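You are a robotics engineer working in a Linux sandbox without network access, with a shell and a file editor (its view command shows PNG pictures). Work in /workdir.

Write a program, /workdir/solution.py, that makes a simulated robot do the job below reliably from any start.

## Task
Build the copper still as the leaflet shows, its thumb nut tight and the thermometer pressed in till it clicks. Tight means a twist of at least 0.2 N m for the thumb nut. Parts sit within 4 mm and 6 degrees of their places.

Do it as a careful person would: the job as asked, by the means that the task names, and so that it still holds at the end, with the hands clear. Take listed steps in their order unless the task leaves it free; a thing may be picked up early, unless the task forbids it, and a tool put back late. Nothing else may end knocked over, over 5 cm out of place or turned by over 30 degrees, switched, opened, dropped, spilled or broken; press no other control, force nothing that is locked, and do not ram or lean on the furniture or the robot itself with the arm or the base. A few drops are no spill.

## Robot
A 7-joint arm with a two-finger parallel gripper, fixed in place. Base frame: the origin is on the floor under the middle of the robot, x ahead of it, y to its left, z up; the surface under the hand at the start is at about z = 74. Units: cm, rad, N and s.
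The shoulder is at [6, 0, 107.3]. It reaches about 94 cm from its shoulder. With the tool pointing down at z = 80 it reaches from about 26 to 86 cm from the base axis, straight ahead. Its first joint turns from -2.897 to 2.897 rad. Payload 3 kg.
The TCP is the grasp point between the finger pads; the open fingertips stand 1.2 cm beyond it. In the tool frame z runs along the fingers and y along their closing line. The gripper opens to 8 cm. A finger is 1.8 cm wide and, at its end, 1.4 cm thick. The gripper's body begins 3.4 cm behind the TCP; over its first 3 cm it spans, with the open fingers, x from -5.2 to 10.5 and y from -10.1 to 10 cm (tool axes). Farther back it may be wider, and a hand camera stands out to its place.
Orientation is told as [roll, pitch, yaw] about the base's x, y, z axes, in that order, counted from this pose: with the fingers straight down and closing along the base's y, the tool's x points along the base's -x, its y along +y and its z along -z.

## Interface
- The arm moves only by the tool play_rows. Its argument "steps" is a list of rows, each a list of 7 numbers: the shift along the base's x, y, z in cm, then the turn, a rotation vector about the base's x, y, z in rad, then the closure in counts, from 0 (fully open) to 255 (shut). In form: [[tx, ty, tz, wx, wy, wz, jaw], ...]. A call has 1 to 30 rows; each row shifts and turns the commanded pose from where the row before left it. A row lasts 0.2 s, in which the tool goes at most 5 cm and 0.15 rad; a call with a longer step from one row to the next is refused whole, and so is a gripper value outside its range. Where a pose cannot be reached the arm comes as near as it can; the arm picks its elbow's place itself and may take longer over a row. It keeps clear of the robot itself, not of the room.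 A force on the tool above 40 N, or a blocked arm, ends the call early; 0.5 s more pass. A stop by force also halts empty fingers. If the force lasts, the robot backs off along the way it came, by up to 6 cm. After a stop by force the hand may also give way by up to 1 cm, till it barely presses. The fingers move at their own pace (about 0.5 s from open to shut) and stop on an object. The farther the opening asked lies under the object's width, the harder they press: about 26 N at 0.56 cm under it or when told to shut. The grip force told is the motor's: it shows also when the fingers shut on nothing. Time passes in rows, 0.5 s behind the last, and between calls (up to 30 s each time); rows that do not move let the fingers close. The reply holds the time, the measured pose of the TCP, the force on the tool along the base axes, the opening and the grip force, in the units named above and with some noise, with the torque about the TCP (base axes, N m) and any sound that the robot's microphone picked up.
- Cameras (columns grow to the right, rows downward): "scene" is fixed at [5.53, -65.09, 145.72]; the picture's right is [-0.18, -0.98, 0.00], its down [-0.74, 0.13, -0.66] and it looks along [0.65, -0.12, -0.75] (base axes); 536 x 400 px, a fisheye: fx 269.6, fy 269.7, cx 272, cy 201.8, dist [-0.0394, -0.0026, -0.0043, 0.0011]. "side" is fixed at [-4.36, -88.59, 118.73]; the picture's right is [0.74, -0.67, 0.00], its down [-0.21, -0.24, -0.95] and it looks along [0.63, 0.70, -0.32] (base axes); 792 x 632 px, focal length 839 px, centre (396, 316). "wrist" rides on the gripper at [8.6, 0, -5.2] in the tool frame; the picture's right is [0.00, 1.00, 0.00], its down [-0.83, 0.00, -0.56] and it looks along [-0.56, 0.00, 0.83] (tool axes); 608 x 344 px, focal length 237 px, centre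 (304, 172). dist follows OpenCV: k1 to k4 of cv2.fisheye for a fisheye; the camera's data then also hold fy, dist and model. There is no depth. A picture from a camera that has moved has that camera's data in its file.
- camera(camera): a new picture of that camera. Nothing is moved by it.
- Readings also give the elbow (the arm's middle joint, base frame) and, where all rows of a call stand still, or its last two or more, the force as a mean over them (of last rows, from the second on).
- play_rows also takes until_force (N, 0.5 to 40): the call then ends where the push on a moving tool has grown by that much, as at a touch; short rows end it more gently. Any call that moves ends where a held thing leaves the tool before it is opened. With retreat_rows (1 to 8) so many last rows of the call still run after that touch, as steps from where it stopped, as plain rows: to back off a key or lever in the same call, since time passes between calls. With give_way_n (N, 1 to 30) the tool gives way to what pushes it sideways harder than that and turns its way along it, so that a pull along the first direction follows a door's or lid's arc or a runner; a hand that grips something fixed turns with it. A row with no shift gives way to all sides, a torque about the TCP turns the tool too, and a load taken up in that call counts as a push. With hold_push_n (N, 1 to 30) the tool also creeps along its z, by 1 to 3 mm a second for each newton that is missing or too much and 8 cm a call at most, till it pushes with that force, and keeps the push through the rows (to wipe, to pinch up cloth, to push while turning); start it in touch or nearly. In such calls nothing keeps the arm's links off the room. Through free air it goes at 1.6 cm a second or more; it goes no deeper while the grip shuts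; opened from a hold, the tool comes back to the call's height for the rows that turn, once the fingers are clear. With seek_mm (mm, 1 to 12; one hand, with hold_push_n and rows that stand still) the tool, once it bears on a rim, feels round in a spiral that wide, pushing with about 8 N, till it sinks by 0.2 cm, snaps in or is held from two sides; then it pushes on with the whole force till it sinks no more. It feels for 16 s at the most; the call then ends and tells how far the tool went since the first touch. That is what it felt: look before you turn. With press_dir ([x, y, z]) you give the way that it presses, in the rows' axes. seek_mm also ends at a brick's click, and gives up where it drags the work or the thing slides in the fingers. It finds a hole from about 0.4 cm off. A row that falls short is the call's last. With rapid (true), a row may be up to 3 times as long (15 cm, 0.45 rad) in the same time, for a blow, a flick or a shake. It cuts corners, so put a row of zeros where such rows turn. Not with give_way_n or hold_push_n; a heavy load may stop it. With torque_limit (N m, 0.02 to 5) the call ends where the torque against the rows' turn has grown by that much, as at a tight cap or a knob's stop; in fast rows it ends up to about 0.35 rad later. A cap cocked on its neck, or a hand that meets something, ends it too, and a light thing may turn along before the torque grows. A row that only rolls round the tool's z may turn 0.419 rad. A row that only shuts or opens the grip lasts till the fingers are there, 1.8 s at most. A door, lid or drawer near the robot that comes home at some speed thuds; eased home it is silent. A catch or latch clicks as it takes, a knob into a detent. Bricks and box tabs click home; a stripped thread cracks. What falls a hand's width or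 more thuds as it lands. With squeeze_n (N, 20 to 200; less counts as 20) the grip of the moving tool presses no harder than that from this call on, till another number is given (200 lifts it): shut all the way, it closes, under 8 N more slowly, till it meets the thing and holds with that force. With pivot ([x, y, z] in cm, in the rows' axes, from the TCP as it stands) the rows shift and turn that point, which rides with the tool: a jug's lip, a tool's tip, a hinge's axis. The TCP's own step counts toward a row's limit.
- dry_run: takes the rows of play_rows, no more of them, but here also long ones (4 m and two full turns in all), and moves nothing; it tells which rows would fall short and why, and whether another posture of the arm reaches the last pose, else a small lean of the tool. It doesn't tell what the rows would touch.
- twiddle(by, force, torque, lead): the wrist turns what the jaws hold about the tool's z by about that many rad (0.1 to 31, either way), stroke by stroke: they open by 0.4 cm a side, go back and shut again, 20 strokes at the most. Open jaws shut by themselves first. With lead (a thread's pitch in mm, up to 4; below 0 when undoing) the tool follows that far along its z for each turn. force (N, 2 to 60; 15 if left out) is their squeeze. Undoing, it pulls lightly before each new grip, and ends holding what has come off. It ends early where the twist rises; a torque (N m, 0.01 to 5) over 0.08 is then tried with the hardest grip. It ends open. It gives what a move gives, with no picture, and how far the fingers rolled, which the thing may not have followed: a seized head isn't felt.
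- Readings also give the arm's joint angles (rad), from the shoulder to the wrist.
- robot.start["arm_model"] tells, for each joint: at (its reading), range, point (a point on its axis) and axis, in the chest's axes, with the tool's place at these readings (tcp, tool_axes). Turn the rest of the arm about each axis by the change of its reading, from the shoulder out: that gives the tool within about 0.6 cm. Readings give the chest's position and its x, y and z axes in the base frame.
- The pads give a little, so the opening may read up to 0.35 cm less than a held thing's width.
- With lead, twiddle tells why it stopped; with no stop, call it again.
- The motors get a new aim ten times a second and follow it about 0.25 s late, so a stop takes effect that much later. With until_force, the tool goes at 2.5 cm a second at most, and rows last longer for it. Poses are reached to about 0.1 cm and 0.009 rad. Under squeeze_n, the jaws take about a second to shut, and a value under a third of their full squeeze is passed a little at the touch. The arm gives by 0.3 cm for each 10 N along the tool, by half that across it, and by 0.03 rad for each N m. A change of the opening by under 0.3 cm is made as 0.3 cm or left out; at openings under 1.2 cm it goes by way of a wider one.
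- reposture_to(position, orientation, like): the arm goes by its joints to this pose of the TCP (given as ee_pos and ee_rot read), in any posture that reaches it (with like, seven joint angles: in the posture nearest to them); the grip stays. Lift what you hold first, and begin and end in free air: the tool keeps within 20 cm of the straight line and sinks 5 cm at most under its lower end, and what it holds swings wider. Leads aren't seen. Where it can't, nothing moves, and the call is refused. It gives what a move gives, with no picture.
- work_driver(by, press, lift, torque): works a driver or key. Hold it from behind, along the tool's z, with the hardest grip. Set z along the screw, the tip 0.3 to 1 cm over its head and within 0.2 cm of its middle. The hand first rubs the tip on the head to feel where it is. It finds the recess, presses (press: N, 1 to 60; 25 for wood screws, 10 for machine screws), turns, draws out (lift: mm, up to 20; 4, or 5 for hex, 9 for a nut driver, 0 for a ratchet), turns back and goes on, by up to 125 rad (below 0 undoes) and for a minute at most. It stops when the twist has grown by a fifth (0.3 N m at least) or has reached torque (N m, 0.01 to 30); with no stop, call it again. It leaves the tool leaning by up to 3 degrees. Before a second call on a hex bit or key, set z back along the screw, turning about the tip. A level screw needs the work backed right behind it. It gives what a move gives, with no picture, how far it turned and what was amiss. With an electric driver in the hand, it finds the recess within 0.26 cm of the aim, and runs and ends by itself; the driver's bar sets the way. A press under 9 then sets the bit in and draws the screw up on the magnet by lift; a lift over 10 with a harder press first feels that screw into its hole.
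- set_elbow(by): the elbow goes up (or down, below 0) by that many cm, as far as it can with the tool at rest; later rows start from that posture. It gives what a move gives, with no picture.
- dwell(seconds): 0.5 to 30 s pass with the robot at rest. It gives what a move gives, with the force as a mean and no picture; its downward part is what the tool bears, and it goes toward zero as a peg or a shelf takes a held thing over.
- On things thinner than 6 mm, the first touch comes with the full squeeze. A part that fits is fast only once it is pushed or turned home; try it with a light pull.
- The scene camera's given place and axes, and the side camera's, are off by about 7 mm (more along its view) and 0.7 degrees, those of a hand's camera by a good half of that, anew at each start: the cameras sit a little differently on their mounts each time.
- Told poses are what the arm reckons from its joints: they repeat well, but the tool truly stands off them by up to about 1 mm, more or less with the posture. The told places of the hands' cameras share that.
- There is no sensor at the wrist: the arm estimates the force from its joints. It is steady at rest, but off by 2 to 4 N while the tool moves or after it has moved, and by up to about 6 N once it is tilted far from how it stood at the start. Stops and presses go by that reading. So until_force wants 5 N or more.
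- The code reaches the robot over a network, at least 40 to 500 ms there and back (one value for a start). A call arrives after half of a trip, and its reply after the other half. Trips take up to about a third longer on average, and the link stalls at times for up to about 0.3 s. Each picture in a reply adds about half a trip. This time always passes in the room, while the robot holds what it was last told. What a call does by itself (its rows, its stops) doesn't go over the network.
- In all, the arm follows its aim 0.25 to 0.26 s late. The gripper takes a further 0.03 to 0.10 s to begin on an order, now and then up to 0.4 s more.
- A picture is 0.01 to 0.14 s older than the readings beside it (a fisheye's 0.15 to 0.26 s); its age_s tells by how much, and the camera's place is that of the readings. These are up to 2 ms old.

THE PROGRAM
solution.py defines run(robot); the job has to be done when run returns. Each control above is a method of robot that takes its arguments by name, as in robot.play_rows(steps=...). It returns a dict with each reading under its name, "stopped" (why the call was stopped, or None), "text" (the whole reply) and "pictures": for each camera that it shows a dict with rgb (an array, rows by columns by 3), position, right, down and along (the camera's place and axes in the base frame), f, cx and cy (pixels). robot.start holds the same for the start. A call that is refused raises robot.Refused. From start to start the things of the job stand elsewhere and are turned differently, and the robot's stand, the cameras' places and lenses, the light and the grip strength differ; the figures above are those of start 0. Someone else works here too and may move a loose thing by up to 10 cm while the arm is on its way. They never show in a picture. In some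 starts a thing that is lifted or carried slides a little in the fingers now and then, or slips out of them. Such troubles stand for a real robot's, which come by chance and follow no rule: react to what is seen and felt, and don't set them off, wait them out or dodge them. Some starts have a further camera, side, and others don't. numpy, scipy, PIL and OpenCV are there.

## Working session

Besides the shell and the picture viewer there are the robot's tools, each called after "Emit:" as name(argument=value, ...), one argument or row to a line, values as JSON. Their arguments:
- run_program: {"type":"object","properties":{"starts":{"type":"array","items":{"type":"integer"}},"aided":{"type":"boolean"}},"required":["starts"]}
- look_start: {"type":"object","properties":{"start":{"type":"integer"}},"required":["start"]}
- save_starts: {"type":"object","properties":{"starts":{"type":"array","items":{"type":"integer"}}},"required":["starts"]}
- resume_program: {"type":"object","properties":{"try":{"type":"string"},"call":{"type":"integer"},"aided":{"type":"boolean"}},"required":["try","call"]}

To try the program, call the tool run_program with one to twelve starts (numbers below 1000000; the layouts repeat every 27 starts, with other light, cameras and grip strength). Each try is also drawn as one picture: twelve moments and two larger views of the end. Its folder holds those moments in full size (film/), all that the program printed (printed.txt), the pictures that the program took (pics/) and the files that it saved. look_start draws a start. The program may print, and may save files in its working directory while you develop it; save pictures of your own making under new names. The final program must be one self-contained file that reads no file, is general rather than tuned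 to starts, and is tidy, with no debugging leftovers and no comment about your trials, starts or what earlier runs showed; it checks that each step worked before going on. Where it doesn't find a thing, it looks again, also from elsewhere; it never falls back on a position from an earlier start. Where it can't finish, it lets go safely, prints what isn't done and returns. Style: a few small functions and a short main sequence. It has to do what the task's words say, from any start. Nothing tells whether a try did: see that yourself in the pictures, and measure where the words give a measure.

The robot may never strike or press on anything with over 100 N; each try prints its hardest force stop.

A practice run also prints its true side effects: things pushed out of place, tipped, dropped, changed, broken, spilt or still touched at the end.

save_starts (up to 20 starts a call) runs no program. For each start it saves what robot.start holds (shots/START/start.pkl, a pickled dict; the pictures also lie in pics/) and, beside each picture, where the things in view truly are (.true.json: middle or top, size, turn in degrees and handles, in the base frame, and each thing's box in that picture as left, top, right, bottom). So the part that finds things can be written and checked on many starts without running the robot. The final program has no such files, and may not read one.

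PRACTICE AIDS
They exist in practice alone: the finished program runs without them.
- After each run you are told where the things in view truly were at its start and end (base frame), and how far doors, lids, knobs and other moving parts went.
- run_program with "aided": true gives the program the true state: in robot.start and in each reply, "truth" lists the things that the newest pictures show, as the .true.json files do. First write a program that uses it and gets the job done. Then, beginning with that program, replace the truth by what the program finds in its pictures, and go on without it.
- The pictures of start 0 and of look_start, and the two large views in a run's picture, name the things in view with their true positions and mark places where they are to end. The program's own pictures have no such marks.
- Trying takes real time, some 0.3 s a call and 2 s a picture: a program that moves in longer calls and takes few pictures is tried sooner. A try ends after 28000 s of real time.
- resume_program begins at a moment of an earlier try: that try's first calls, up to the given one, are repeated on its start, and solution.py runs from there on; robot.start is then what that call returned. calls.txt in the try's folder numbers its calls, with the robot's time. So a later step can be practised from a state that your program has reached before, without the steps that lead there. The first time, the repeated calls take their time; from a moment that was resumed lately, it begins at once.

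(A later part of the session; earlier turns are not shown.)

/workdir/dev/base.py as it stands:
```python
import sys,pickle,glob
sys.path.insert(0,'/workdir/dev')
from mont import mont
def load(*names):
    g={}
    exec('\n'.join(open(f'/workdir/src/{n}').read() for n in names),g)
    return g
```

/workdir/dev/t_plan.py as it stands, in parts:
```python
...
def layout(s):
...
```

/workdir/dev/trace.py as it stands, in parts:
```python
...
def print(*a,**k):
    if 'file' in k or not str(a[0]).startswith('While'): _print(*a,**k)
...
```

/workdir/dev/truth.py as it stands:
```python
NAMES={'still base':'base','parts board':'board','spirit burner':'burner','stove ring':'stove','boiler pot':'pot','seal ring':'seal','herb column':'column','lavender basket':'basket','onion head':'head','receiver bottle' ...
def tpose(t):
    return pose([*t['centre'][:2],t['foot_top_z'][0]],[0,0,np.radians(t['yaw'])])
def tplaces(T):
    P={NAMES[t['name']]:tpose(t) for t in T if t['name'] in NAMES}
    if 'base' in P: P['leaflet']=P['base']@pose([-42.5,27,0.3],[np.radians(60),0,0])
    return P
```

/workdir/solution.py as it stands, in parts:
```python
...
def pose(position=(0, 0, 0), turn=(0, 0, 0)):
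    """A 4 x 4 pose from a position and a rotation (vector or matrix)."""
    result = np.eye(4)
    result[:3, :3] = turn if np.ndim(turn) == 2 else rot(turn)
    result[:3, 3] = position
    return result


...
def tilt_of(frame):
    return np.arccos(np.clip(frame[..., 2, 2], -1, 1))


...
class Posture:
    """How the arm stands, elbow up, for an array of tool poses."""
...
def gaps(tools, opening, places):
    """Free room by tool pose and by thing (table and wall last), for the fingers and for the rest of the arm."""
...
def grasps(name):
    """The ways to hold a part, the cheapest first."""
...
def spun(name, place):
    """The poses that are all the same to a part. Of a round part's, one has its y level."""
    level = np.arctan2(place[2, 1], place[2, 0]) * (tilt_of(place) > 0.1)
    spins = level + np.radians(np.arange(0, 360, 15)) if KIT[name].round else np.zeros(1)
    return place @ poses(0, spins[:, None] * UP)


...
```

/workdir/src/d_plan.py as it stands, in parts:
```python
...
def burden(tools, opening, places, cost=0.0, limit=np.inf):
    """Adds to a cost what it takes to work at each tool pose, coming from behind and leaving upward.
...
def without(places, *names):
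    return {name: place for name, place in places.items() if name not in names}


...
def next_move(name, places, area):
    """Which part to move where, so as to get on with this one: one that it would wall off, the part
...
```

Emit:
run_program(
  starts=[200,201,202,203,204,205,206,207,208,209,210,211],
)

```text
start 200: the program ran to its end; ended at 1282 s after 791 calls; force stops 0; side effects: none; picture: runs/032_start200/film.png
truly, at the start (base frame, cm): spirit burner middle [27.9, -39.3, 75.7], turned 129.0 degrees; stove ring middle [13.7, -75.5, 76.5], turned 120.0 degrees; boiler pot middle [28.3, -64.8, 77.7], turned 26.0 degrees; seal ring middle [33.2, -47.9, 74.7], turned -60.0 degrees; herb column middle [45.5, -47.5, 77.0], turned 26.0 degrees; lavender basket middle [11.8, -64.1, 77.1], turned -107.0 degrees; onion head middle [43.4, -61.8, 77.9], turned 4.0 degrees; receiver bottle middle [-13.6, -46.8, 77.9], turned -80.0 degrees; cooler bracket middle [-32.0, -59.6, 76.4], turned 180.0 degrees; cooler jacket middle [1.3, -67.0, 79.9], turned 2.0 degrees; cooling coil middle [-32.7, -43.0, 80.6], turned 48.0 degrees; swan neck middle [-22.5, -74.9, 76.7], turned 26.0 degrees; thumb nut middle [0.0, -34.5, 74.8], turned -158.0 degrees; thermometer middle [-23.9, -57.2, 77.7], turned 180.0 degrees; still base middle [5.0, -51.5, 80.6], turned 180.0 degrees
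truly, at the end (base frame, cm): spirit burner middle [12.0, -50.3, 77.5], turned 84.0 degrees; stove ring middle [11.9, -50.3, 78.3], turned 106.0 degrees; boiler pot middle [12.0, -50.3, 83.9], turned 12.0 degrees; seal ring middle [11.9, -50.2, 87.6], turned -92.0 degrees; herb column middle [11.9, -50.2, 90.1], turned -19.0 degrees; lavender basket middle [11.9, -50.3, 91.8], turned -107.0 degrees; onion head middle [11.8, -50.2, 95.8], turned -27.0 degrees; receiver bottle middle [-2.1, -50.3, 79.7], turned -155.0 degrees; cooler bracket middle [-2.0, -53.1, 85.7], turned 179.0 degrees; cooler jacket middle [-2.1, -50.3, 89.8], turned -4.0 degrees; cooling coil middle [-2.1, -50.3, 93.2], turned 78.0 degrees; swan neck middle [4.8, -50.3, 101.1], turned -180.0 degrees; thumb nut middle [-2.1, -55.2, 86.9], turned 170.0 degrees; thermometer middle [11.8, -50.3, 104.1], turned -106.0 degrees; still base middle [5.0, -51.5, 80.6], turned 180.0 degrees
truly, parts that move: dial turns from 0 (shut) to 355 (open) degrees: 0 at the start, 0 to 0 on the way, 0 at the end
While trying to fit the seal: the grip on the seal is 0.0 cm wide
While trying to fit the nut: the nut slipped out
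The still is built.

start 201: the program ran to its end; ended at 1174 s after 714 calls; force stops 0; side effects: none; picture: runs/032_start201/film.png
truly, at the start (base frame, cm): spirit burner middle [77.9, 2.9, 75.7], turned 121.0 degrees; stove ring middle [75.7, 16.5, 76.5], turned 81.0 degrees; boiler pot middle [90.2, 0.1, 77.7], turned -101.0 degrees; seal ring middle [60.5, 28.5, 74.7], turned -142.0 degrees; herb column middle [63.7, 38.7, 77.0], turned 20.0 degrees; lavender basket middle [58.8, 13.6, 77.1], turned -103.0 degrees; onion head middle [77.7, 36.8, 77.9], turned -173.0 degrees; receiver bottle middle [53.9, -24.4, 77.9], turned -26.0 degrees; cooler bracket middle [69.2, -43.3, 76.4], turned -93.0 degrees; cooler jacket middle [58.1, -48.6, 79.9], turned 21.0 degrees; cooling coil middle [85.5, -18.7, 80.6], turned -174.0 degrees; swan neck middle [86.0, -35.3, 76.7], turned -69.0 degrees; thumb nut middle [56.3, -35.2, 74.8], turned 58.0 degrees; thermometer middle [67.3, -35.1, 77.7], turned -93.0 degrees; dial middle [7.0, -42.0, 89.8], turned to 0.0 degrees (shut 0.0, open 355.0); kitchen timer middle [7.0, -42.0, 86.7], turned -12.0 degrees
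truly, at the end (base frame, cm): spirit burner middle [60.4, 2.0, 77.5], turned 121.0 degrees; stove ring middle [60.4, 2.0, 78.3], turned 52.0 degrees; boiler pot middle [60.4, 2.1, 83.9], turned -100.0 degrees; seal ring middle [60.3, 2.1, 87.6], turned 174.0 degrees; herb column middle [60.3, 2.1, 90.1], turned -9.0 degrees; lavender basket middle [60.4, 2.1, 91.8], turned -103.0 degrees; onion head middle [60.3, 2.1, 95.8], turned 157.0 degrees; receiver bottle middle [60.3, -11.9, 79.7], turned -134.0 degrees; cooler bracket middle [63.2, -11.9, 85.7], turned -90.0 degrees; cooler jacket middle [60.3, -12.0, 89.8], turned 22.0 degrees; cooling coil middle [60.3, -12.0, 93.2], turned -159.0 degrees; swan neck middle [60.3, -4.9, 101.1], turned -90.0 degrees; thumb nut middle [65.3, -12.0, 86.9], turned 62.0 degrees; thermometer middle [60.3, 2.1, 104.1], turned -16.0 degrees; still base middle [61.5, -5.0, 80.6], turned -90.0 degrees
truly, parts that move: dial turns from 0 (shut) to 355 (open) degrees: 0 at the start, 0 to 0 on the way, 0 at the end
The still is built.

start 202: the program ran to its end; ended at 1314 s after 737 calls; force stops 0; side effects: none; picture: runs/032_start202/film.png
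truly, at the start (base frame, cm): spirit burner middle [59.7, 23.3, 75.7], turned 130.0 degrees; stove ring middle [71.8, 7.2, 76.5], turned -75.0 degrees; boiler pot middle [63.0, 33.5, 77.7], turned -85.0 degrees; seal ring middle [35.8, 28.6, 74.7], turned 8.0 degrees; herb column middle [35.2, 19.4, 77.0], turned -169.0 degrees; lavender basket middle [50.5, 49.6, 77.1], turned -60.0 degrees; onion head middle [66.1, 47.0, 77.9], turned 121.0 degrees; receiver bottle middle [39.2, -13.6, 77.9], turned 107.0 degrees; cooler bracket middle [56.4, -30.3, 76.4], turned -98.0 degrees; cooler jacket middle [43.1, -34.7, 79.9], turned 176.0 degrees; cooling coil middle [42.4, -22.3, 80.6], turned -65.0 degrees; swan neck middle [79.9, -10.4, 76.7], turned 52.0 degrees; thumb nut middle [69.1, -41.7, 74.8], turned 166.0 degrees; thermometer middle [55.2, -22.0, 77.7], turned -98.0 degrees; still base middle [51.5, 5.0, 80.6], turned -90.0 degrees; parts board middle [59.7, -24.2, 75.7], turned -98.0 degrees
truly, at the end (base frame, cm): spirit burner middle [50.3, 11.9, 77.5], turned 129.0 degrees; stove ring middle [50.3, 12.1, 78.3], turned -76.0 degrees; boiler pot middle [50.4, 12.1, 83.9], turned -98.0 degrees; seal ring middle [50.3, 12.1, 87.6], turned -50.0 degrees; herb column middle [50.2, 12.1, 90.1], turned -168.0 degrees; lavender basket middle [50.2, 12.0, 91.8], turned -89.0 degrees; onion head middle [50.3, 12.1, 95.8], turned 91.0 degrees; receiver bottle middle [50.3, -1.9, 79.7], turned -89.0 degrees; cooler bracket middle [53.2, -2.0, 85.7], turned -89.0 degrees; cooler jacket middle [50.3, -2.0, 89.8], turned -168.0 degrees; cooling coil middle [50.2, -2.0, 93.2], turned -35.0 degrees; swan neck middle [50.3, 5.1, 101.1], turned -90.0 degrees;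 thumb nut middle [55.4, -2.0, 86.9], turned 151.0 degrees; thermometer middle [50.3, 12.1, 104.1], turned -30.0 degrees; still base middle [51.5, 5.0, 80.6], turned -90.0 degrees
While trying to fit the pot: not everything is where it was
The still is built.

start 203: the program ran to its end; ended at 1267 s after 729 calls; force stops 0; side effects: none; picture: runs/032_start203/film.png
truly, at the start (base frame, cm): spirit burner middle [39.7, 41.8, 75.7], turned -11.0 degrees; stove ring middle [64.2, 28.8, 76.5], turned -94.0 degrees; boiler pot middle [74.4, 16.7, 77.7], turned -171.0 degrees; seal ring middle [40.9, 30.9, 74.7], turned -160.0 degrees; herb column middle [57.3, 52.1, 77.0], turned 78.0 degrees; lavender basket middle [55.1, 29.8, 77.1], turned -165.0 degrees; onion head middle [67.0, 42.4, 77.9], turned 66.0 degrees; receiver bottle middle [53.0, -26.5, 77.9], turned 38.0 degrees; cooler bracket middle [65.2, -35.9, 76.4], turned -91.0 degrees; cooler jacket middle [45.4, -19.5, 79.9], turned 178.0 degrees; cooling coil middle [54.0, -16.0, 80.6], turned 123.0 degrees; swan neck middle [73.6, -3.4, 76.7], turned 108.0 degrees; thumb nut middle [85.1, -11.0, 74.8], turned 125.0 degrees; thermometer middle [62.9, -27.8, 77.7], turned -91.0 degrees
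truly, at the end (base frame, cm): spirit burner middle [55.3, 11.9, 77.5], turned -93.0 degrees; stove ring middle [55.5, 12.0, 78.3], turned -94.0 degrees; boiler pot middle [55.4, 11.9, 83.9], turned -170.0 degrees; seal ring middle [55.4, 12.0, 87.6], turned -161.0 degrees; herb column middle [55.5, 12.0, 90.1], turned 18.0 degrees; lavender basket middle [55.4, 11.9, 91.8], turned 165.0 degrees; onion head middle [55.5, 11.9, 95.8], turned 50.0 degrees; receiver bottle middle [55.3, -2.0, 79.7], turned -53.0 degrees; cooler bracket middle [58.2, -2.1, 85.7], turned -90.0 degrees; cooler jacket middle [55.3, -2.0, 89.8], turned 133.0 degrees; cooling coil middle [55.3, -2.1, 93.2], turned 123.0 degrees; swan neck middle [55.5, 4.8, 101.1], turned -91.0 degrees; thumb nut middle [60.3, -2.0, 86.9], turned 51.0 degrees; thermometer middle [55.6, 11.8, 104.1], turned -15.0 degrees; still base middle [56.5, 5.0, 80.6], turned -90.0 degrees
truly, parts that move: dial turns from 0 (shut) to 355 (open) degrees: 0 at the start, 0 to 0 on the way, 0 at the end
While trying to fit the burner: not everything is where it was
The still is built.

start 204: the program ran to its end; ended at 1325 s after 793 calls; force stops 0; side effects: none; picture: runs/032_start204/film.png
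truly, at the start (base frame, cm): spirit burner middle [77.3, 13.9, 75.7], turned 22.0 degrees; stove ring middle [59.9, 19.9, 76.5], turned 180.0 degrees; boiler pot middle [66.6, 31.3, 77.7], turned -86.0 degrees; seal ring middle [37.8, 38.8, 74.7], turned -151.0 degrees; herb column middle [48.4, 23.8, 77.0], turned -6.0 degrees; lavender basket middle [39.5, 23.1, 77.1], turned -137.0 degrees; onion head middle [56.8, 49.4, 77.9], turned -167.0 degrees; receiver bottle middle [31.6, -3.7, 77.9], turned 113.0 degrees; cooler bracket middle [59.6, -37.0, 76.4], turned -90.0 degrees; cooler jacket middle [74.4, -35.7, 79.9], turned 107.0 degrees; cooling coil middle [71.5, -11.9, 80.6], turned -39.0 degrees; swan neck middle [46.2, -24.2, 76.7], turned 96.0 degrees; thumb nut middle [41.5, -28.3, 74.8], turned -169.0 degrees; thermometer middle [57.2, -28.9, 77.7], turned -90.0 degrees; still base middle [51.5, 0.0, 80.6], turned -90.0 degrees; parts board middle [62.0, -30.5, 75.7], turned -90.0 degrees
truly, at the end (base frame, cm): spirit burner middle [50.2, 7.1, 77.5], turned -23.0 degrees; stove ring middle [50.3, 7.1, 78.3], turned 151.0 degrees; boiler pot middle [50.3, 7.1, 83.9], turned -101.0 degrees; seal ring middle [50.2, 7.1, 87.6], turned 165.0 degrees; herb column middle [50.2, 7.1, 90.1], turned -37.0 degrees; lavender basket middle [50.2, 7.0, 91.8], turned -153.0 degrees; onion head middle [50.2, 7.0, 95.8], turned 133.0 degrees; receiver bottle middle [50.3, -6.8, 79.7], turned -7.0 degrees; cooler bracket middle [53.1, -6.9, 85.7], turned -90.0 degrees; cooler jacket middle [50.4, -6.9, 89.8], turned 92.0 degrees; cooling coil middle [50.3, -7.0, 93.2], turned -38.0 degrees; swan neck middle [50.3, 0.0, 101.1], turned -90.0 degrees; thumb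 nut middle [55.3, -7.0, 86.9], turned 154.0 degrees; thermometer middle [50.3, 7.0, 104.1], turned -16.0 degrees; still base middle [51.5, 0.0, 80.6], turned -90.0 degrees
truly, parts that move: dial turns from 0 (shut) to 355 (open) degrees: 0 at the start, 0 to 0 on the way, 0 at the end
The still is built.

start 205: the program ran to its end; ended at 1251 s after 738 calls; force stops 0; side effects: none; picture: runs/032_start205/film.png
truly, at the start (base frame, cm): spirit burner middle [38.7, 6.4, 75.7], turned -79.0 degrees; stove ring middle [61.0, 31.9, 76.5], turned 98.0 degrees; boiler pot middle [74.8, 25.0, 77.7], turned -90.0 degrees; seal ring middle [43.4, 38.6, 74.7], turned 30.0 degrees; herb column middle [71.2, 1.3, 77.0], turned 151.0 degrees; lavender basket middle [58.6, 19.8, 77.1], turned 138.0 degrees; onion head middle [47.3, 28.6, 77.9], turned -178.0 degrees; receiver bottle middle [79.0, -21.8, 77.9], turned -134.0 degrees; cooler bracket middle [60.6, -36.3, 76.4], turned -90.0 degrees; cooler jacket middle [83.3, -2.4, 79.9], turned 51.0 degrees; cooling coil middle [34.7, -7.2, 80.6], turned 65.0 degrees; swan neck middle [54.1, -45.0, 76.7], turned -25.0 degrees; thumb nut middle [46.7, -32.5, 74.8], turned -142.0 degrees; thermometer middle [58.2, -28.2, 77.7], turned -90.0 degrees; parts board middle [63.0, -29.8, 75.7], turned -90.0 degrees; dial middle [2.0, -37.0, 89.8], turned to 0.0 degrees (shut 0.0, open 355.0)
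truly, at the end (base frame, cm): spirit burner middle [55.3, 6.9, 77.5], turned -63.0 degrees; stove ring middle [55.3, 7.0, 78.3], turned 69.0 degrees; boiler pot middle [55.3, 6.9, 83.9], turned -91.0 degrees; seal ring middle [55.3, 7.0, 87.6], turned -45.0 degrees; herb column middle [55.3, 7.0, 90.1], turned 150.0 degrees; lavender basket middle [55.3, 6.9, 91.8], turned 138.0 degrees; onion head middle [55.2, 7.0, 95.8], turned 167.0 degrees; receiver bottle middle [55.2, -7.0, 79.7], turned -164.0 degrees; cooler bracket middle [58.1, -7.1, 85.7], turned -90.0 degrees; cooler jacket middle [55.3, -7.0, 89.8], turned 10.0 degrees; cooling coil middle [55.3, -7.0, 93.2], turned 65.0 degrees; swan neck middle [55.3, 0.0, 101.1], turned -90.0 degrees; thumb nut middle [60.3, -7.0, 86.9], turned -154.0 degrees; thermometer middle [55.3, 7.0, 104.1], turned -15.0 degrees; still base middle [56.5, 0.0, 80.6], turned -90.0 degrees
truly, parts that move: dial turns from 0 (shut) to 355 (open) degrees: 0 at the start, 0 to 0 on the way, 0 at the end
While trying to fit the stove: the grip on the stove is 0.0 cm wide
The still is built.

start 206: the program ran to its end; ended at 1578 s after 843 calls; force stops 0; side effects: none; picture: runs/032_start206/film.png
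truly, at the start (base frame, cm): spirit burner middle [68.9, -7.2, 75.7], turned 109.0 degrees; stove ring middle [78.9, -7.5, 76.5], turned 99.0 degrees; boiler pot middle [74.1, 14.8, 77.7], turned -90.0 degrees; seal ring middle [42.1, 11.9, 74.7], turned -137.0 degrees; herb column middle [41.6, 21.9, 77.0], turned -69.0 degrees; lavender basket middle [76.5, 29.0, 77.1], turned -49.0 degrees; onion head middle [62.7, 12.6, 77.9], turned 7.0 degrees; receiver bottle middle [46.1, -33.0, 77.9], turned -91.0 degrees; cooler bracket middle [76.5, -49.3, 76.4], turned -63.0 degrees; cooler jacket middle [77.4, -21.8, 79.9], turned 1.0 degrees; cooling coil middle [44.1, -25.2, 80.6], turned -158.0 degrees; swan neck middle [87.8, -33.7, 76.7], turned -5.0 degrees; thumb nut middle [44.9, -47.0, 74.8], turned 17.0 degrees; thermometer middle [70.7, -43.2, 77.7], turned -63.0 degrees
truly, at the end (base frame, cm): spirit burner middle [55.2, -3.0, 77.5], turned 109.0 degrees; stove ring middle [55.4, -2.9, 78.3], turned 115.0 degrees; boiler pot middle [55.4, -2.9, 83.9], turned -105.0 degrees; seal ring middle [55.3, -2.9, 87.6], turned -75.0 degrees; herb column middle [55.3, -3.0, 90.1], turned -104.0 degrees; lavender basket middle [55.4, -2.9, 91.8], turned -65.0 degrees; onion head middle [55.3, -2.9, 95.8], turned -8.0 degrees; receiver bottle middle [55.4, -16.9, 79.7], turned 160.0 degrees; cooler bracket middle [58.1, -16.9, 85.7], turned -90.0 degrees; cooler jacket middle [55.3, -17.0, 89.8], turned -29.0 degrees; cooling coil middle [55.3, -16.9, 93.2], turned -159.0 degrees; swan neck middle [55.3, -9.9, 101.1], turned -90.0 degrees; thumb nut middle [60.4, -17.0, 86.9], turned 21.0 degrees; thermometer middle [55.4, -2.9, 104.1], turned -76.0 degrees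; still base middle [56.6, -10.0, 80.6], turned -90.0 degrees
truly, parts that move: dial turns from 0 (shut) to 355 (open) degrees: 0 at the start, 0 to 0 on the way, 0 at the end
While trying to fit the bracket: stopped in row 24: the held thing left the tool
While trying to fit the nut: stopped in row 8: the held thing left the tool
The still is built.

start 207: the program ran to its end; ended at 420 s after 205 calls; force stops 0; side effects: none; picture: runs/032_start207/film.png
truly, at the start (base frame, cm): spirit burner middle [86.2, 31.4, 75.7], turned -41.0 degrees; stove ring middle [71.4, 33.9, 76.5], turned 16.0 degrees; boiler pot middle [83.8, 4.1, 77.7], turned 110.0 degrees; seal ring middle [52.0, 33.7, 74.7], turned -120.0 degrees; herb column middle [75.6, 49.4, 77.0], turned -163.0 degrees; lavender basket middle [55.0, 44.2, 77.1], turned -111.0 degrees; onion head middle [83.5, 18.4, 77.9], turned 173.0 degrees; receiver bottle middle [68.8, -34.2, 77.9], turned -49.0 degrees; cooler bracket middle [82.2, -21.7, 76.4], turned -97.0 degrees; cooler jacket middle [52.7, -9.9, 79.9], turned -143.0 degrees; cooling coil middle [49.5, -20.6, 80.6], turned -68.0 degrees; swan neck middle [70.8, -19.6, 76.7], turned 101.0 degrees; thumb nut middle [67.4, -21.9, 74.8], turned 144.0 degrees; thermometer middle [80.9, -13.4, 77.7], turned -97.0 degrees; still base middle [66.5, 5.0, 80.6], turned -90.0 degrees
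truly, at the end (base frame, cm): spirit burner middle [86.2, 38.7, 75.7], turned -40.0 degrees; stove ring middle [71.4, 33.9, 76.5], turned 16.0 degrees; boiler pot middle [83.8, 4.1, 77.7], turned 110.0 degrees; seal ring middle [52.0, 33.7, 74.7], turned -120.0 degrees; herb column middle [75.6, 49.4, 77.0], turned -163.0 degrees; lavender basket middle [55.0, 44.2, 77.1], turned -111.0 degrees; onion head middle [83.5, 18.4, 77.9], turned 173.0 degrees; receiver bottle middle [68.8, -34.2, 77.9], turned -49.0 degrees; cooler bracket middle [82.2, -21.7, 76.4], turned -97.0 degrees; cooler jacket middle [52.7, -9.9, 79.9], turned -143.0 degrees; cooling coil middle [49.5, -20.6, 80.6], turned -68.0 degrees; swan neck middle [70.8, -19.6, 76.7], turned 101.0 degrees; thumb nut middle [67.4, -21.9, 74.8], turned 144.0 degrees; thermometer middle [80.9, -13.4, 77.7], turned -97.0 degrees
truly, parts that move: dial turns from 0 (shut) to 355 (open) degrees: 0 at the start, 0 to 0 on the way, 0 at the end
While trying to fit the burner: the grip on the burner is 0.0 cm wide
While trying to fit the burner: the burner cannot be reached
While trying to fit the burner: the burner cannot be reached
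While trying to fit the burner: the burner cannot be reached
While trying to fit the burner: the burner cannot be reached
While trying to fit the burner: the burner cannot be reached
While trying to fit the burner: the burner cannot be reached
While trying to fit the burner: the burner cannot be reached
While trying to fit the burner: the burner cannot be reached
While trying to fit the burner: the burner cannot be reached
Not done: burner, stove, pot, seal, column, basket, head, bottle, bracket, nut, jacket, coil, neck, thermometer

start 208: the program ran to its end; ended at 1299 s after 740 calls; force stops 0; side effects: none; picture: runs/032_start208/film.png
truly, at the start (base frame, cm): spirit burner middle [59.0, 34.9, 75.7], turned 36.0 degrees; stove ring middle [57.9, 13.1, 76.5], turned 158.0 degrees; boiler pot middle [72.4, -1.9, 77.7], turned 46.0 degrees; seal ring middle [40.2, 16.8, 74.7], turned -103.0 degrees; herb column middle [34.3, 30.0, 77.0], turned -84.0 degrees; lavender basket middle [65.2, 24.2, 77.1], turned 1.0 degrees; onion head middle [70.3, 35.0, 77.9], turned -15.0 degrees; receiver bottle middle [79.4, -14.3, 77.9], turned 7.0 degrees; cooler bracket middle [59.1, -44.3, 76.4], turned -97.0 degrees; cooler jacket middle [76.2, -34.2, 79.9], turned -99.0 degrees; cooling coil middle [69.9, -19.0, 80.6], turned 171.0 degrees; swan neck middle [45.9, -48.6, 76.7], turned -105.0 degrees; thumb nut middle [59.3, -54.0, 74.8], turned 156.0 degrees; thermometer middle [57.7, -36.0, 77.7], turned -97.0 degrees; still base middle [51.5, -10.0, 80.6], turned -90.0 degrees
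truly, at the end (base frame, cm): spirit burner middle [50.3, -3.0, 77.5], turned 37.0 degrees; stove ring middle [50.3, -2.9, 78.3], turned 156.0 degrees; boiler pot middle [50.2, -2.9, 83.9], turned 45.0 degrees; seal ring middle [50.1, -2.8, 87.6], turned -135.0 degrees; herb column middle [50.2, -2.7, 90.1], turned -139.0 degrees; lavender basket middle [50.2, -2.7, 91.8], turned -14.0 degrees; onion head middle [50.2, -2.8, 95.8], turned -44.0 degrees; receiver bottle middle [50.5, -16.9, 79.7], turned -111.0 degrees; cooler bracket middle [53.3, -16.9, 85.7], turned -89.0 degrees; cooler jacket middle [50.4, -16.9, 89.8], turned -114.0 degrees; cooling coil middle [50.4, -16.9, 93.2], turned 170.0 degrees; swan neck middle [50.3, -9.8, 101.1], turned -89.0 degrees; thumb nut middle [55.5, -16.9, 86.9], turned -152.0 degrees; thermometer middle [50.3, -2.8, 104.1], turned -92.0 degrees; still base middle [51.6, -9.9, 80.6], turned -90.0 degrees
While trying to fit the column: not everything is where it was
The still is built.

start 209: the program ran to its end; ended at 1398 s after 702 calls; force stops 0; side effects: none; picture: runs/032_start209/film.png
truly, at the start (base frame, cm): spirit burner middle [70.7, 4.9, 75.7], turned -53.0 degrees; stove ring middle [55.6, 21.9, 76.5], turned -162.0 degrees; boiler pot middle [74.8, 21.0, 77.7], turned -84.0 degrees; seal ring middle [48.7, 33.5, 74.7], turned -105.0 degrees; herb column middle [58.1, 38.7, 77.0], turned -46.0 degrees; lavender basket middle [69.5, 35.0, 77.1], turned -156.0 degrees; onion head middle [89.7, -5.4, 77.9], turned -54.0 degrees; receiver bottle middle [80.0, -8.9, 77.9], turned 76.0 degrees; cooler bracket middle [70.0, -41.2, 76.4], turned -80.0 degrees; cooler jacket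 middle [54.6, -25.7, 79.9], turned 143.0 degrees; cooling coil middle [70.4, -12.3, 80.6], turned 164.0 degrees; swan neck middle [33.9, -26.1, 76.7], turned -64.0 degrees; thumb nut middle [35.2, -23.6, 74.8], turned 111.0 degrees; thermometer middle [66.3, -33.6, 77.7], turned -80.0 degrees; still base middle [56.5, -5.0, 80.6], turned -90.0 degrees
truly, at the end (base frame, cm): spirit burner middle [55.4, 2.0, 77.5], turned -38.0 degrees; stove ring middle [55.4, 2.0, 78.3], turned -177.0 degrees; boiler pot middle [55.4, 2.1, 83.9], turned -100.0 degrees; seal ring middle [55.5, 2.0, 87.6], turned -136.0 degrees; herb column middle [55.4, 2.0, 90.1], turned -76.0 degrees; lavender basket middle [55.5, 2.1, 91.8], turned 174.0 degrees; onion head middle [55.4, 2.1, 95.8], turned -39.0 degrees; receiver bottle middle [55.4, -11.9, 79.7], turned -119.0 degrees; cooler bracket middle [58.2, -12.0, 85.7], turned -89.0 degrees; cooler jacket middle [55.3, -12.0, 89.8], turned 144.0 degrees; cooling coil middle [55.2, -12.0, 93.2], turned 163.0 degrees; swan neck middle [55.3, -4.9, 101.1], turned -91.0 degrees; thumb nut middle [60.4, -12.0, 86.9], turned 68.0 degrees; thermometer middle [55.5, 2.1, 104.1], turned -1.0 degrees; still base middle [56.6, -5.0, 80.6], turned -90.0 degrees
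truly, parts that move: dial turns from 0 (shut) to 355 (open) degrees: 0 at the start, 0 to 0 on the way, 0 at the end
The still is built.

start 210: the program ran to its end; ended at 1308 s after 794 calls; force stops 0; side effects: none; picture: runs/032_start210/film.png
truly, at the start (base frame, cm): spirit burner middle [30.5, -22.0, 75.7], turned 157.0 degrees; stove ring middle [55.6, -23.5, 76.5], turned 120.0 degrees; boiler pot middle [59.5, -50.9, 77.7], turned 118.0 degrees; seal ring middle [67.0, -6.4, 74.7], turned -63.0 degrees; herb column middle [69.7, -25.4, 77.0], turned 4.0 degrees; lavender basket middle [73.6, -34.4, 77.1], turned 149.0 degrees; onion head middle [77.2, -9.5, 77.9], turned -131.0 degrees; receiver bottle middle [52.9, -64.4, 77.9], turned -66.0 degrees; cooler bracket middle [18.2, -71.5, 76.4], turned -137.0 degrees; cooler jacket middle [32.8, -75.0, 79.9], turned -146.0 degrees; cooling coil middle [25.1, -34.4, 80.6], turned -111.0 degrees; swan neck middle [12.0, -52.4, 76.7], turned -116.0 degrees; thumb nut middle [46.0, -51.6, 74.8], turned -144.0 degrees; thermometer middle [22.5, -64.2, 77.7], turned -137.0 degrees; parts board middle [24.6, -68.8, 75.7], turned -137.0 degrees; still base middle [40.0, -39.9, 80.6], turned -135.0 degrees
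truly, at the end (base frame, cm): spirit burner middle [44.2, -34.1, 77.5], turned 157.0 degrees; stove ring middle [44.2, -34.1, 78.3], turned 74.0 degrees; boiler pot middle [44.1, -34.0, 83.9], turned 120.0 degrees; seal ring middle [44.0, -34.0, 87.6], turned -92.0 degrees; herb column middle [44.0, -34.0, 90.1], turned -26.0 degrees; lavender basket middle [44.1, -34.1, 91.8], turned 135.0 degrees; onion head middle [44.1, -34.0, 95.8], turned -179.0 degrees; receiver bottle middle [34.2, -44.1, 79.7], turned -5.0 degrees; cooler bracket middle [36.2, -46.0, 85.7], turned -134.0 degrees; cooler jacket middle [34.2, -44.0, 89.8], turned -160.0 degrees; cooling coil middle [34.2, -44.0, 93.2], turned 11.0 degrees; swan neck middle [39.2, -39.0, 101.1], turned -135.0 degrees; thumb nut middle [37.8, -47.6, 86.9], turned 86.0 degrees; thermometer middle [44.1, -34.0, 104.1], turned -61.0 degrees; still base middle [40.0, -39.9, 80.6], turned -135.0 degrees
truly, parts that move: dial turns from 0 (shut) to 355 (open) degrees: 0 at the start, 0 to 0 on the way, 0 at the end
While trying to fit the seal: stopped in row 8: the held thing left the tool
While trying to fit the coil: stopped in row 6: the held thing left the tool
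The still is built.

start 211: the program ran to its end; ended at 1352 s after 711 calls; force stops 0; side effects: none; picture: runs/032_start211/film.png
truly, at the start (base frame, cm): spirit burner middle [43.5, -2.5, 75.7], turned -131.0 degrees; stove ring middle [69.2, 28.5, 76.5], turned -91.0 degrees; boiler pot middle [86.2, 9.8, 77.7], turned -10.0 degrees; seal ring middle [43.3, 27.5, 74.7], turned 43.0 degrees; herb column middle [80.6, 21.2, 77.0], turned -131.0 degrees; lavender basket middle [52.8, 45.7, 77.1], turned -80.0 degrees; onion head middle [67.5, 44.5, 77.9], turned 115.0 degrees; receiver bottle middle [44.0, 6.2, 77.9], turned 78.0 degrees; cooler bracket middle [74.1, -31.8, 76.4], turned -82.0 degrees; cooler jacket middle [81.9, -2.0, 79.9], turned 170.0 degrees; cooling coil middle [59.5, -22.4, 80.6], turned -14.0 degrees; swan neck middle [71.8, -2.1, 76.7], turned 87.0 degrees; thumb nut middle [52.8, -12.6, 74.8], turned 0.0 degrees; thermometer middle [70.6, -24.1, 77.7], turned -82.0 degrees; still base middle [61.5, 5.0, 80.6], turned -90.0 degrees
truly, at the end (base frame, cm): spirit burner middle [60.3, 12.0, 77.5], turned 139.0 degrees; stove ring middle [60.3, 12.1, 78.3], turned -89.0 degrees; boiler pot middle [60.3, 12.0, 83.9], turned -25.0 degrees; seal ring middle [60.4, 11.9, 87.6], turned 12.0 degrees; herb column middle [60.4, 11.9, 90.1], turned -130.0 degrees; lavender basket middle [60.3, 12.0, 91.8], turned -110.0 degrees; onion head middle [60.3, 12.0, 95.8], turned 101.0 degrees; receiver bottle middle [60.3, -2.0, 79.7], turned 108.0 degrees; cooler bracket middle [63.1, -2.0, 85.7], turned -89.0 degrees; cooler jacket middle [60.3, -2.0, 89.8], turned 125.0 degrees; cooling coil middle [60.4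, -2.0, 93.2], turned 16.0 degrees; swan neck middle [60.4, 5.0, 101.1], turned -90.0 degrees; thumb nut middle [65.3, -2.0, 86.9], turned 34.0 degrees; thermometer middle [60.4, 12.0, 104.1], turned -16.0 degrees; still base middle [61.5, 5.0, 80.6], turned -90.0 degrees
truly, parts that move: dial turns from 0 (shut) to 355 (open) degrees: 0 at the start, 0 to 0 on the way, 0 at the end
The still is built.
```

```bash
cd /workdir && cp solution.py dev/solution_v032.py && cat dev/logs.py dev/trace.py dev/sab.py dev/t_lying.py && export OMP_NUM_THREADS=1 OPENBLAS_NUM_THREADS=1 && python - <<'E'
import sys; sys.path.insert(0,'/workdir')
from solution import *
pl=pose((86.2,38.7,74))
starts=spun('burner',pl)
res=[]
for g in grasps('burner'):
    t=starts@g.tool; P=Posture(t); k=P.stretch.argmin()
    res.append((round(P.stretch[k],2),round(g.cost,1),np.round(g.tool[:3,3],2).tolist(),round(np.degrees(np.pi-tilt_of(t[k]))),np.round(gaps(t[k:k+1],g.opening,{})[0,-1],2).tolist()))
for r in sorted(res)[:12]: print(r)
print(len(grasps('burner')))
E
```

```text
from base import *
import time,os
globals().update(load('a_geom.py','b_kit.py','c_view.py','d_plan.py','e_arm.py','f_bench.py','g_job.py','../dev/truth.py'))
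from PIL import Image
np.set_printoptions(precision=2,suppress=True,linewidth=200)
def looks(run):
    L=pickle.load(open(f'runs/{run}/log.pkl','rb'))
    F=sorted(glob.glob(f'runs/{run}/pics/*_wrist.png'),key=lambda f:int(os.path.basename(f).split('_')[0]))[1:]
    if len(F)!=len(L): print('count',run,len(F),len(L))
    for l,f in zip(L,F): l['file']=f
    return L
def view(l):
    t=l['told']
    pic=dict(rgb=np.array(Image.open(l['file']).convert('RGB')),right=t[:3,0],down=t[:3,1],along=t[:3,2],position=t[:3,3],f=l['f'],cx=l['c'][0]+.5,cy=l['c'][1]+.5)
    v=View(pic,l['tool'],l['w'],Optics(l['white'],l['mount']));v.l=l
    return v
def at(L,call): return view(min(L,key=lambda l:abs(l['call']-call)))
def draw(v,items,others={},size=450,Z=0,col=(0,255,0),dots=True):
    px=np.vstack([v.outline(v.edges(n,F,without(others,n)),F)[1] for n,F in items.items()])
    if len(px)==0: return np.zeros((10,10,3),np.uint8)
    c=(px.min(0)+px.max(0))/2
    Z=Z or size/((px.max(0)-px.min(0)).max()+40)
    M=np.array([[-Z,0,size/2+Z*c[0]],[0,-Z,size/2+Z*c[1]]])
    g=(255*(np.clip(v.image,0,255)/255.)**0.8).astype(np.uint8)
    im=cv2.warpAffine(np.ascontiguousarray(g[:,:,::-1]),M,(size,size),flags=cv2.INTER_CUBIC)
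    if dots:
        for p in px@M[:,:2].T+M[:,2]: cv2.circle(im,(int(p[0]*16),int(p[1]*16)),20,col,-1,cv2.LINE_AA,4)
    return im

# ---------------- development tracing
import pickle as _pickle, time as _time, traceback as _tb
np.set_printoptions(precision=2,suppress=True,linewidth=220)
_LOG=[];_TR={};_B=[None];_CALLS=[0];_F=open('trace.txt','w')
def say(*a): print('%4d %4.0fs %3.0fc'%(_CALLS[0],_B[0].arm.reply['clock'],_time.process_time()),*a,file=_F,flush=True)
class _Spy:
    def __init__(s,robot): s._r=robot; s.start=robot.start; s.Refused=robot.Refused
    def __getattr__(s,name):
        f=getattr(s._r,name)
        def call(**kw):
            if SABOTAGE: kw=SABOTAGE(s,name,kw)
            r=f(**kw); _CALLS[0]+=1
            if name=='camera':
                _TR.clear();_TR.update({NAMES.get(t['name'],t['name']):t for t in r.get('truth') or []})
            elif 'seek_mm' in kw: say('SEEK',_B[0].load.name,np.array(r['ee_pos'])-_H[0][:3,3],str(r['stopped'])[17:70],r.get('heard') or '')
            elif (r.get('stopped') and 'until_force' not in kw) or r.get('heard'): say('  [',name,str(r.get('stopped'))[:70],r.get('heard'),r['ee_pos'],']')
            return r
        return call
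SABOTAGE=None
def _err(n,F):
    t=_TR.get(n)
    if t is None or F is None: return ''
    return 'err %s tilt %.0f/%s'%(carry(F,KIT[n].shape.middle)-t['centre'],np.degrees(tilt_of(F)),t['tilt'])+('' if KIT[n].round else ' yaw %.0f/%s'%(np.degrees(yaw_of(F)),t['yaw']))
def _wrap(name,after,owner=None):
    f=getattr(owner,name) if owner else globals()[name]
    def g(*a,**k):
        r=f(*a,**k); after(r,*a,**k); return r
    if owner: setattr(owner,name,g)
    else: globals()[name]=g
def _look(v,b):
    import sys
    fr=sys._getframe(2);names=[]
    while fr and len(names)<5: names.append(fr.f_code.co_name);fr=fr.f_back
    _LOG.append(dict(call=_CALLS[0],by=[n for n in names if n not in('g','look_from')][:2],told=v.told,tool=v.tool,w=v.opening,f=v.focal,c=v.centre,truth=dict(_TR),places=dict(b.places),load=b.load and (b.load.name,b.load.pose),mount=b.optics.mount,white=b.optics.white))
def _init(r,b,robot): _B[0]=b
_wrap('__init__',_init,Bench);_wrap('look',_look,Bench)
_wrap('find_base',lambda r,b:say('base',r[:3,3],_err('base',r)))
_wrap('calibrate',lambda r,b,v:say('cal',b.optics.mount*[1,1,1,100,100,100],_err('base',b.places['base'])))
_wrap('search',lambda r,n,*a:say('search',n,'%.2f'%r[0],r[1] is not None and r[1][:3,3],r[1] is not None and '%.0f'%np.degrees(tilt_of(r[1])),_CALLS[0]>46 and _err(n,r[1])))
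_wrap('about',lambda r,n,p,v,o:say('about',n,'%.2f'%r[0],len(v),r[1] is not None and r[1][:3,3],_err(n,r[1]),KIT[n].on in o and r[1] is not None and 'seat %s'%(r[1][:3,3]-seat_of(n,o)[:3,3])))
_wrap('clings',lambda r,b,l,v:r and say('CLINGS',l.name))
_wrap('refine',lambda r,n,p,*a:say('refine',n,'%.2f'%r[0],r[1] is not None and r[1][:3,3]-p[:3,3],_err(n,r[1])))
_wrap('in_hand',lambda r,n,l,v,o:say('hand',n,'%.2f'%r[0],r[1][:3,3]-l[:3,3],'%.1f'%np.degrees(np.linalg.norm(rotvec(r[1][:3,:3]@l[:3,:3].T))),_err(n,v.tool@r[1]),'w',v.opening))
def _load(r,l,*a): say('held',l.name,'corr',l.correction[:3,3],_err(l.name,_B[0].arm.tool@l.pose),'w',l.width)
_wrap('__init__',_load,Load)
_wrap('has_slid',lambda r,b:say('  slid',r,_err(b.load.name,b.arm.tool@b.load.pose)))
_wrap('next_move',lambda r,n,*a:say('MOVE',n,'->',r[0],r[1] and ('seat' if r[1].costs.max()==0 else 'park')))
_wrap('line_up',lambda r,b,n,g:say('grasp',n,r[0].tool[:3,3],'lean %.0f'%np.degrees(np.arccos(-r[0].tool[2,2])),polar(r[1]),'dq',np.array(b.arm.reply['joint angles'])-Posture(b.arm.tool[None]).joints[0]))
_wrap('lose',lambda r,b,n,near=None:__import__('sys')._getframe(2).f_code.co_name!='take' and say('LOSE',n,__import__('sys')._getframe(2).f_code.co_name),Bench)
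_rv=Bench.review
def _review(b,views):
    a=set(b.lost);_rv(b,views)
    for n in set(b.lost)-a: say('DOUBT',n,_err(n,b.places[n]))
Bench.review=_review
_wrap('recover',lambda r,b:say('recovered'))
_wrap('straighten',lambda r,b:say('straighten'),Bench)
_wrap('wrist_arc',lambda r,*a:say('arc',polar(r[0])[3],r[1]))
_wrap('press',lambda r,arm:say('press',r,arm.reply['contact_force'],arm.tool[2,3]))
_H=[None]
_wrap('hover',lambda r,*a:_H.__setitem__(0,r))
def _mv(r,arm,goal,stride=3.5,**k):
    if stride==0.15 and _H[0] is not None: say('  down',not r,arm.tool[:3,3]-_H[0][:3,3],arm.reply['contact_force'])
_wrap('move',_mv,Arm)
_tinit=Trouble.__init__
def _ti(s,*a): _tinit(s,*a); say('TROUBLE',*[str(x)[:110] for x in a])
Trouble.__init__=_ti
_run=run
_print=print
def print(*a,**k):
    if 'file' in k or not str(a[0]).startswith('While'): _print(*a,**k)
def run(robot):
    try: _run(_Spy(robot))
    except Exception: say(_tb.format_exc()); print(_tb.format_exc()[-600:])
    finally:
        _pickle.dump(_LOG,open('log.pkl','wb'));say('END',undone(_B[0]))


# ---------------- development only: forced drops
import sys as _sys
_RNG=[None];_DROP={}
def _sab(spy,name,kw):
    b=_B[0]
    if _RNG[0] is None:
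        _RNG[0]=np.random.default_rng(int(abs(sum(spy.start['ee_pos']))*1000+spy.start['pictures']['wrist']['rgb'].sum())%2**31)
        for n in _RNG[0].choice(STEPS,4,replace=False): _DROP[str(n)]=_RNG[0].choice(['lift','way'])
        say('SAB plan',_DROP)
    if name!='play_rows' or not b.load or b.load.name not in _DROP: return kw
    fr=_sys._getframe(2);names=[]
    while fr: names.append(fr.f_code.co_name);fr=fr.f_back
    if 'travel' not in names or 'settle' in names: return kw
    rows=kw['steps'];k=0 if _DROP.pop(b.load.name)=='lift' else int(_RNG[0].integers(1,len(rows)+1))
    if k: spy._r.play_rows(steps=rows[:k])
    spy._r.play_rows(steps=[[0,0,0,0,0,0,int(max(0,255*(1-(b.arm.width+1.5)/8)))]]*4)
    spy._r.play_rows(steps=[[0,0,1.5,0,0,0,int(max(0,255*(1-(b.arm.width+1.5)/8)))]]*2)
    r=b.arm.note(spy._r.play_rows(steps=[[0,0,0,0,0,0,255]]))
    say('SAB drop',b.load.name,k,len(rows),r['ee_pos'],r['gripper_width'])
    raise Trouble('dropped')
SABOTAGE=_sab
from t_plan import *
rs=np.random.RandomState(int(sys.argv[1]))
cases=[a.split(':') for a in sys.argv[2:]]
for n,tilt in cases:
  out=[];t=time.time()
  for s in rs.choice([0,1,2,3,4,5,6,7,8,9,10,11,13,14,15,17,18,19,20,21,22,25,26],6,replace=False):
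    P=layout(s);area=Delaunay([p[:2,3] for p in P.values()])
    for m in STEPS[:STEPS.index(n)]: P[m]=seat_of(m,P)
    while 1:
        F=pose(carry(P['base'],[rs.uniform(-30,30),rs.uniform(-18,22),0]),rs.uniform(0,6.3)*UP)@resting(n,[np.radians(float(tilt))])[0]
        c=carry(F,KIT[n].shape.cloud)
        if all(KIT[o].shape.distance(carry(inverse(G),c)).min()>0.3 for o,G in without(P,n).items()): break
    P[n]=F;o=f'L{s}:'
    for k in range(5):
        m,g=next_move(n,P,area)
        if m is None: o+=f' STUCK{carry(inverse(P["base"]),P[n][:3,3])[:2].round()}';break
        c,G,a=plan(m,g,P);b=g.frames[burden(g.frames@G.tool,G.opening,without(P,m),g.costs).argmin()]
        if g.costs.max()==0: o+=' '+desc(c,G);break
        tl=np.degrees(tilt_of(b));o+=f' {m[:3]}@{tl:.0f}'
        if KIT[m].round and m not in SET_DOWN:
            b=pose([*carry(b,KIT[m].shape.middle)[:2],74],(np.arctan2(b[1,2],b[0,2])+np.pi/2)*UP)@resting(m,[0 if tl<30 else np.pi/2])[0]
        P[m]=b
    else: o+=' LOOP'
    out.append(o)
  print(n,tilt,' | '.join(out),round(time.time()-t),flush=True)
(np.float64(70.92), np.float64(4.9), [-0.74, 0.0, 2.99], 48, [1.52, -2.16])
(np.float64(70.92), np.float64(4.9), [0.74, 0.0, 2.99], 48, [1.52, 2.07])
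(np.float64(71.13), np.float64(6.9), [-0.9, 0.0, 2.62], 64, [1.29, -5.2])
(np.float64(71.13), np.float64(6.9), [0.9, 0.0, 2.62], 64, [1.29, -0.12])
(np.float64(71.18), np.float64(5.8), [-0.83, 0.0, 2.83], 56, [1.41, -3.72])
(np.float64(71.18), np.float64(5.8), [0.83, 0.0, 2.83], 56, [1.41, 0.98])
(np.float64(71.24), np.float64(4.2), [-0.64, 0.0, 3.11], 40, [1.62, -0.53])
(np.float64(71.24), np.float64(4.2), [0.64, 0.0, 3.11], 40, [1.62, 3.14])
(np.float64(71.36), np.float64(3.9), [-0.37, 0.0, 2.66], 48, [1.18, -2.49])
(np.float64(71.36), np.float64(3.9), [0.37, 0.0, 2.66], 48, [1.18, 1.74])
(np.float64(71.46), np.float64(4.8), [-0.41, 0.0, 2.55], 56, [1.13, -4.0])
(np.float64(71.46), np.float64(4.8), [0.41, 0.0, 2.55], 56, [1.13, -0.53])
131
```

```bash
cd /workdir && cat dev/t_plan.py dev/base.py && export OMP_NUM_THREADS=1 OPENBLAS_NUM_THREADS=1 && cat > dev/t_far.py <<'E'
from t_plan import *
P=layout(18);area=Delaunay([p[:2,3] for p in P.values()])
print({k:np.round(v[:2,3],1).tolist() for k,v in P.items()})
for xy in [(86.2,38.7),(86.3,38.8),(86.4,38.9)]:
  P['burner']=pose((*xy,74))
  print(xy,next_move('burner',P,area)[0])
  starts=spun('burner',P['burner']);O=without(P,'burner')
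  for g in grasps('burner'):
    t=starts@g.tool; S=Posture(t)
    for k in np.flatnonzero(S.reachable):
        room=gaps(t[k:k+1],g.opening,O)[0]
        if room[-1].min()>0.3: print(round(S.stretch[k],2),g.tool[:3,3].round(2),[(n,r.round(1).tolist()) for n,r in zip([*O,'table'],room) if r.min()<1],burden(t[k:k+1],g.opening,O))
E
cd dev && python t_far.py
```

```text
from base import *
import time,os
globals().update(load('a_geom.py','b_kit.py','c_view.py','d_plan.py','../dev/truth.py'))
np.set_printoptions(precision=2,suppress=True,linewidth=200)
A=pickle.load(open('dev/allT.pkl','rb'))
def layout(s):
    T={}
    for k in A:
        if k%27==s: T.update(A[k])
    for r in (f'006_start{s}',):
        if os.path.exists(f'runs/{r}/log.pkl'): T.update(pickle.load(open(f'runs/{r}/log.pkl','rb'))[1])
    P=tplaces(T.values())
    if 'still leaflet' in T:
        t=T['still leaflet'];P['leaflet']=pose([*t['centre'][:2],74],np.radians(t['yaw'])*UP)@pose([0,-9.65,0.15],(np.radians(60),0,0))
    if 'board' not in P: P['board']=shifted(P['bracket']@pose([-6.5,2.4,0]),-2*UP)
    if s==23:
        t=T['swan neck'];P['neck']=pose([*t['centre'][:2],74],np.radians(t['yaw'])*UP)@resting('neck',[np.radians(93)])[0]
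    return P
def desc(c,G): return f'{c:.1f}'+('' if G is None or abs(G.tool[2,2])>.999 else f'/{np.degrees(np.arccos(-G.tool[2,2])):.0f}')
if __name__=='__main__':
  t=time.time();print({n:len(grasps(n)) for n in STEPS},time.time()-t)
  for s in map(int,sys.argv[1:]):
    P=layout(s)
    if 'base' not in P: print(s,'no base');continue
    area=Delaunay([p[:2,3] for p in P.values()])
    out=[];t=time.time()
    for n in STEPS:
        for k in range(4):
            if n not in P: out.append(n+'?');break
            m,g=next_move(n,P,area)
            if m is None: out.append(n+' STUCK');break
            c,G,a=plan(m,g,P);b=g.frames[burden(g.frames@G.tool,G.opening,without(P,m),g.costs).argmin()]
            home=g.costs.max()==0
            if c>9 or not home: out.append(f'{m[:4]} '+('' if home else f'PARK({n[:4]}) {carry(inverse(P["base"]),b[:3,3]).round()} ')+desc(c,G)+f' {G.tool[:2,3].round()}')
            P[m]=b
            if home: break
        P[n]=seat_of(n,P)
    print(s,', '.join(out),round(time.time()-t,1),flush=True)
import sys,pickle,glob
sys.path.insert(0,'/workdir/dev')
from mont import mont
def load(*names):
    g={}
    exec('\n'.join(open(f'/workdir/src/{n}').read() for n in names),g)
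    return gTraceback (most recent call last):
  File "/workdir/dev/t_far.py", line 1, in <module>
    from t_plan import *
  File "/workdir/dev/t_plan.py", line 5, in <module>
    A=pickle.load(open('dev/allT.pkl','rb'))
                  ~~~~^^^^^^^^^^^^^^^^^^^^^
FileNotFoundError: [Errno 2] No such file or directory: 'dev/allT.pkl'
```

```bash
cd /workdir && export OMP_NUM_THREADS=1 OPENBLAS_NUM_THREADS=1 && python dev/t_far.py; ls runs/032_start207 runs/032_start207/pics | head -20; ls runs/032_start207/pics | tail -30
```

```text
{'burner': [86.2, 31.4], 'stove': [71.4, 33.9], 'pot': [83.8, 4.1], 'seal': [52.0, 33.7], 'column': [75.6, 49.4], 'basket': [55.0, 44.2], 'head': [83.5, 18.4], 'bottle': [68.8, -34.2], 'bracket': [82.2, -21.7], 'jacket': [52.7, -9.9], 'coil': [49.5, -20.6], 'neck': [70.8, -19.6], 'nut': [67.4, -21.9], 'thermometer': [80.9, -13.4], 'base': [66.5, 5.0], 'leaflet': [93.5, 47.5], 'board': [85.4, -15.5]}
(86.2, 38.7) None
71.07 [0.74 0.   2.99] [('stove', [4.0, -0.9])] [inf]
(86.3, 38.8) None
(86.4, 38.9) None
runs/032_start207:
calls.txt
film
film.png
pics
printed.txt
solution.py

runs/032_start207/pics:
000_scene.json
000_scene.png
000_side.json
000_side.png
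000_wrist.json
000_wrist.png
004_wrist.json
004_wrist.png
008_wrist.json
008_wrist.png
011_wrist.json
172_wrist.json
172_wrist.png
175_wrist.json
175_wrist.png
179_wrist.json
179_wrist.png
188_wrist.json
188_wrist.png
191_wrist.json
191_wrist.png
194_wrist.json
194_wrist.png
201_wrist.json
201_wrist.png
204_wrist.json
204_wrist.png
207_wrist.json
207_wrist.png
217_wrist.json
217_wrist.png
220_wrist.json
220_wrist.png
223_wrist.json
223_wrist.png
231_wrist.json
231_wrist.png
234_wrist.json
234_wrist.png
237_wrist.json
237_wrist.png
```

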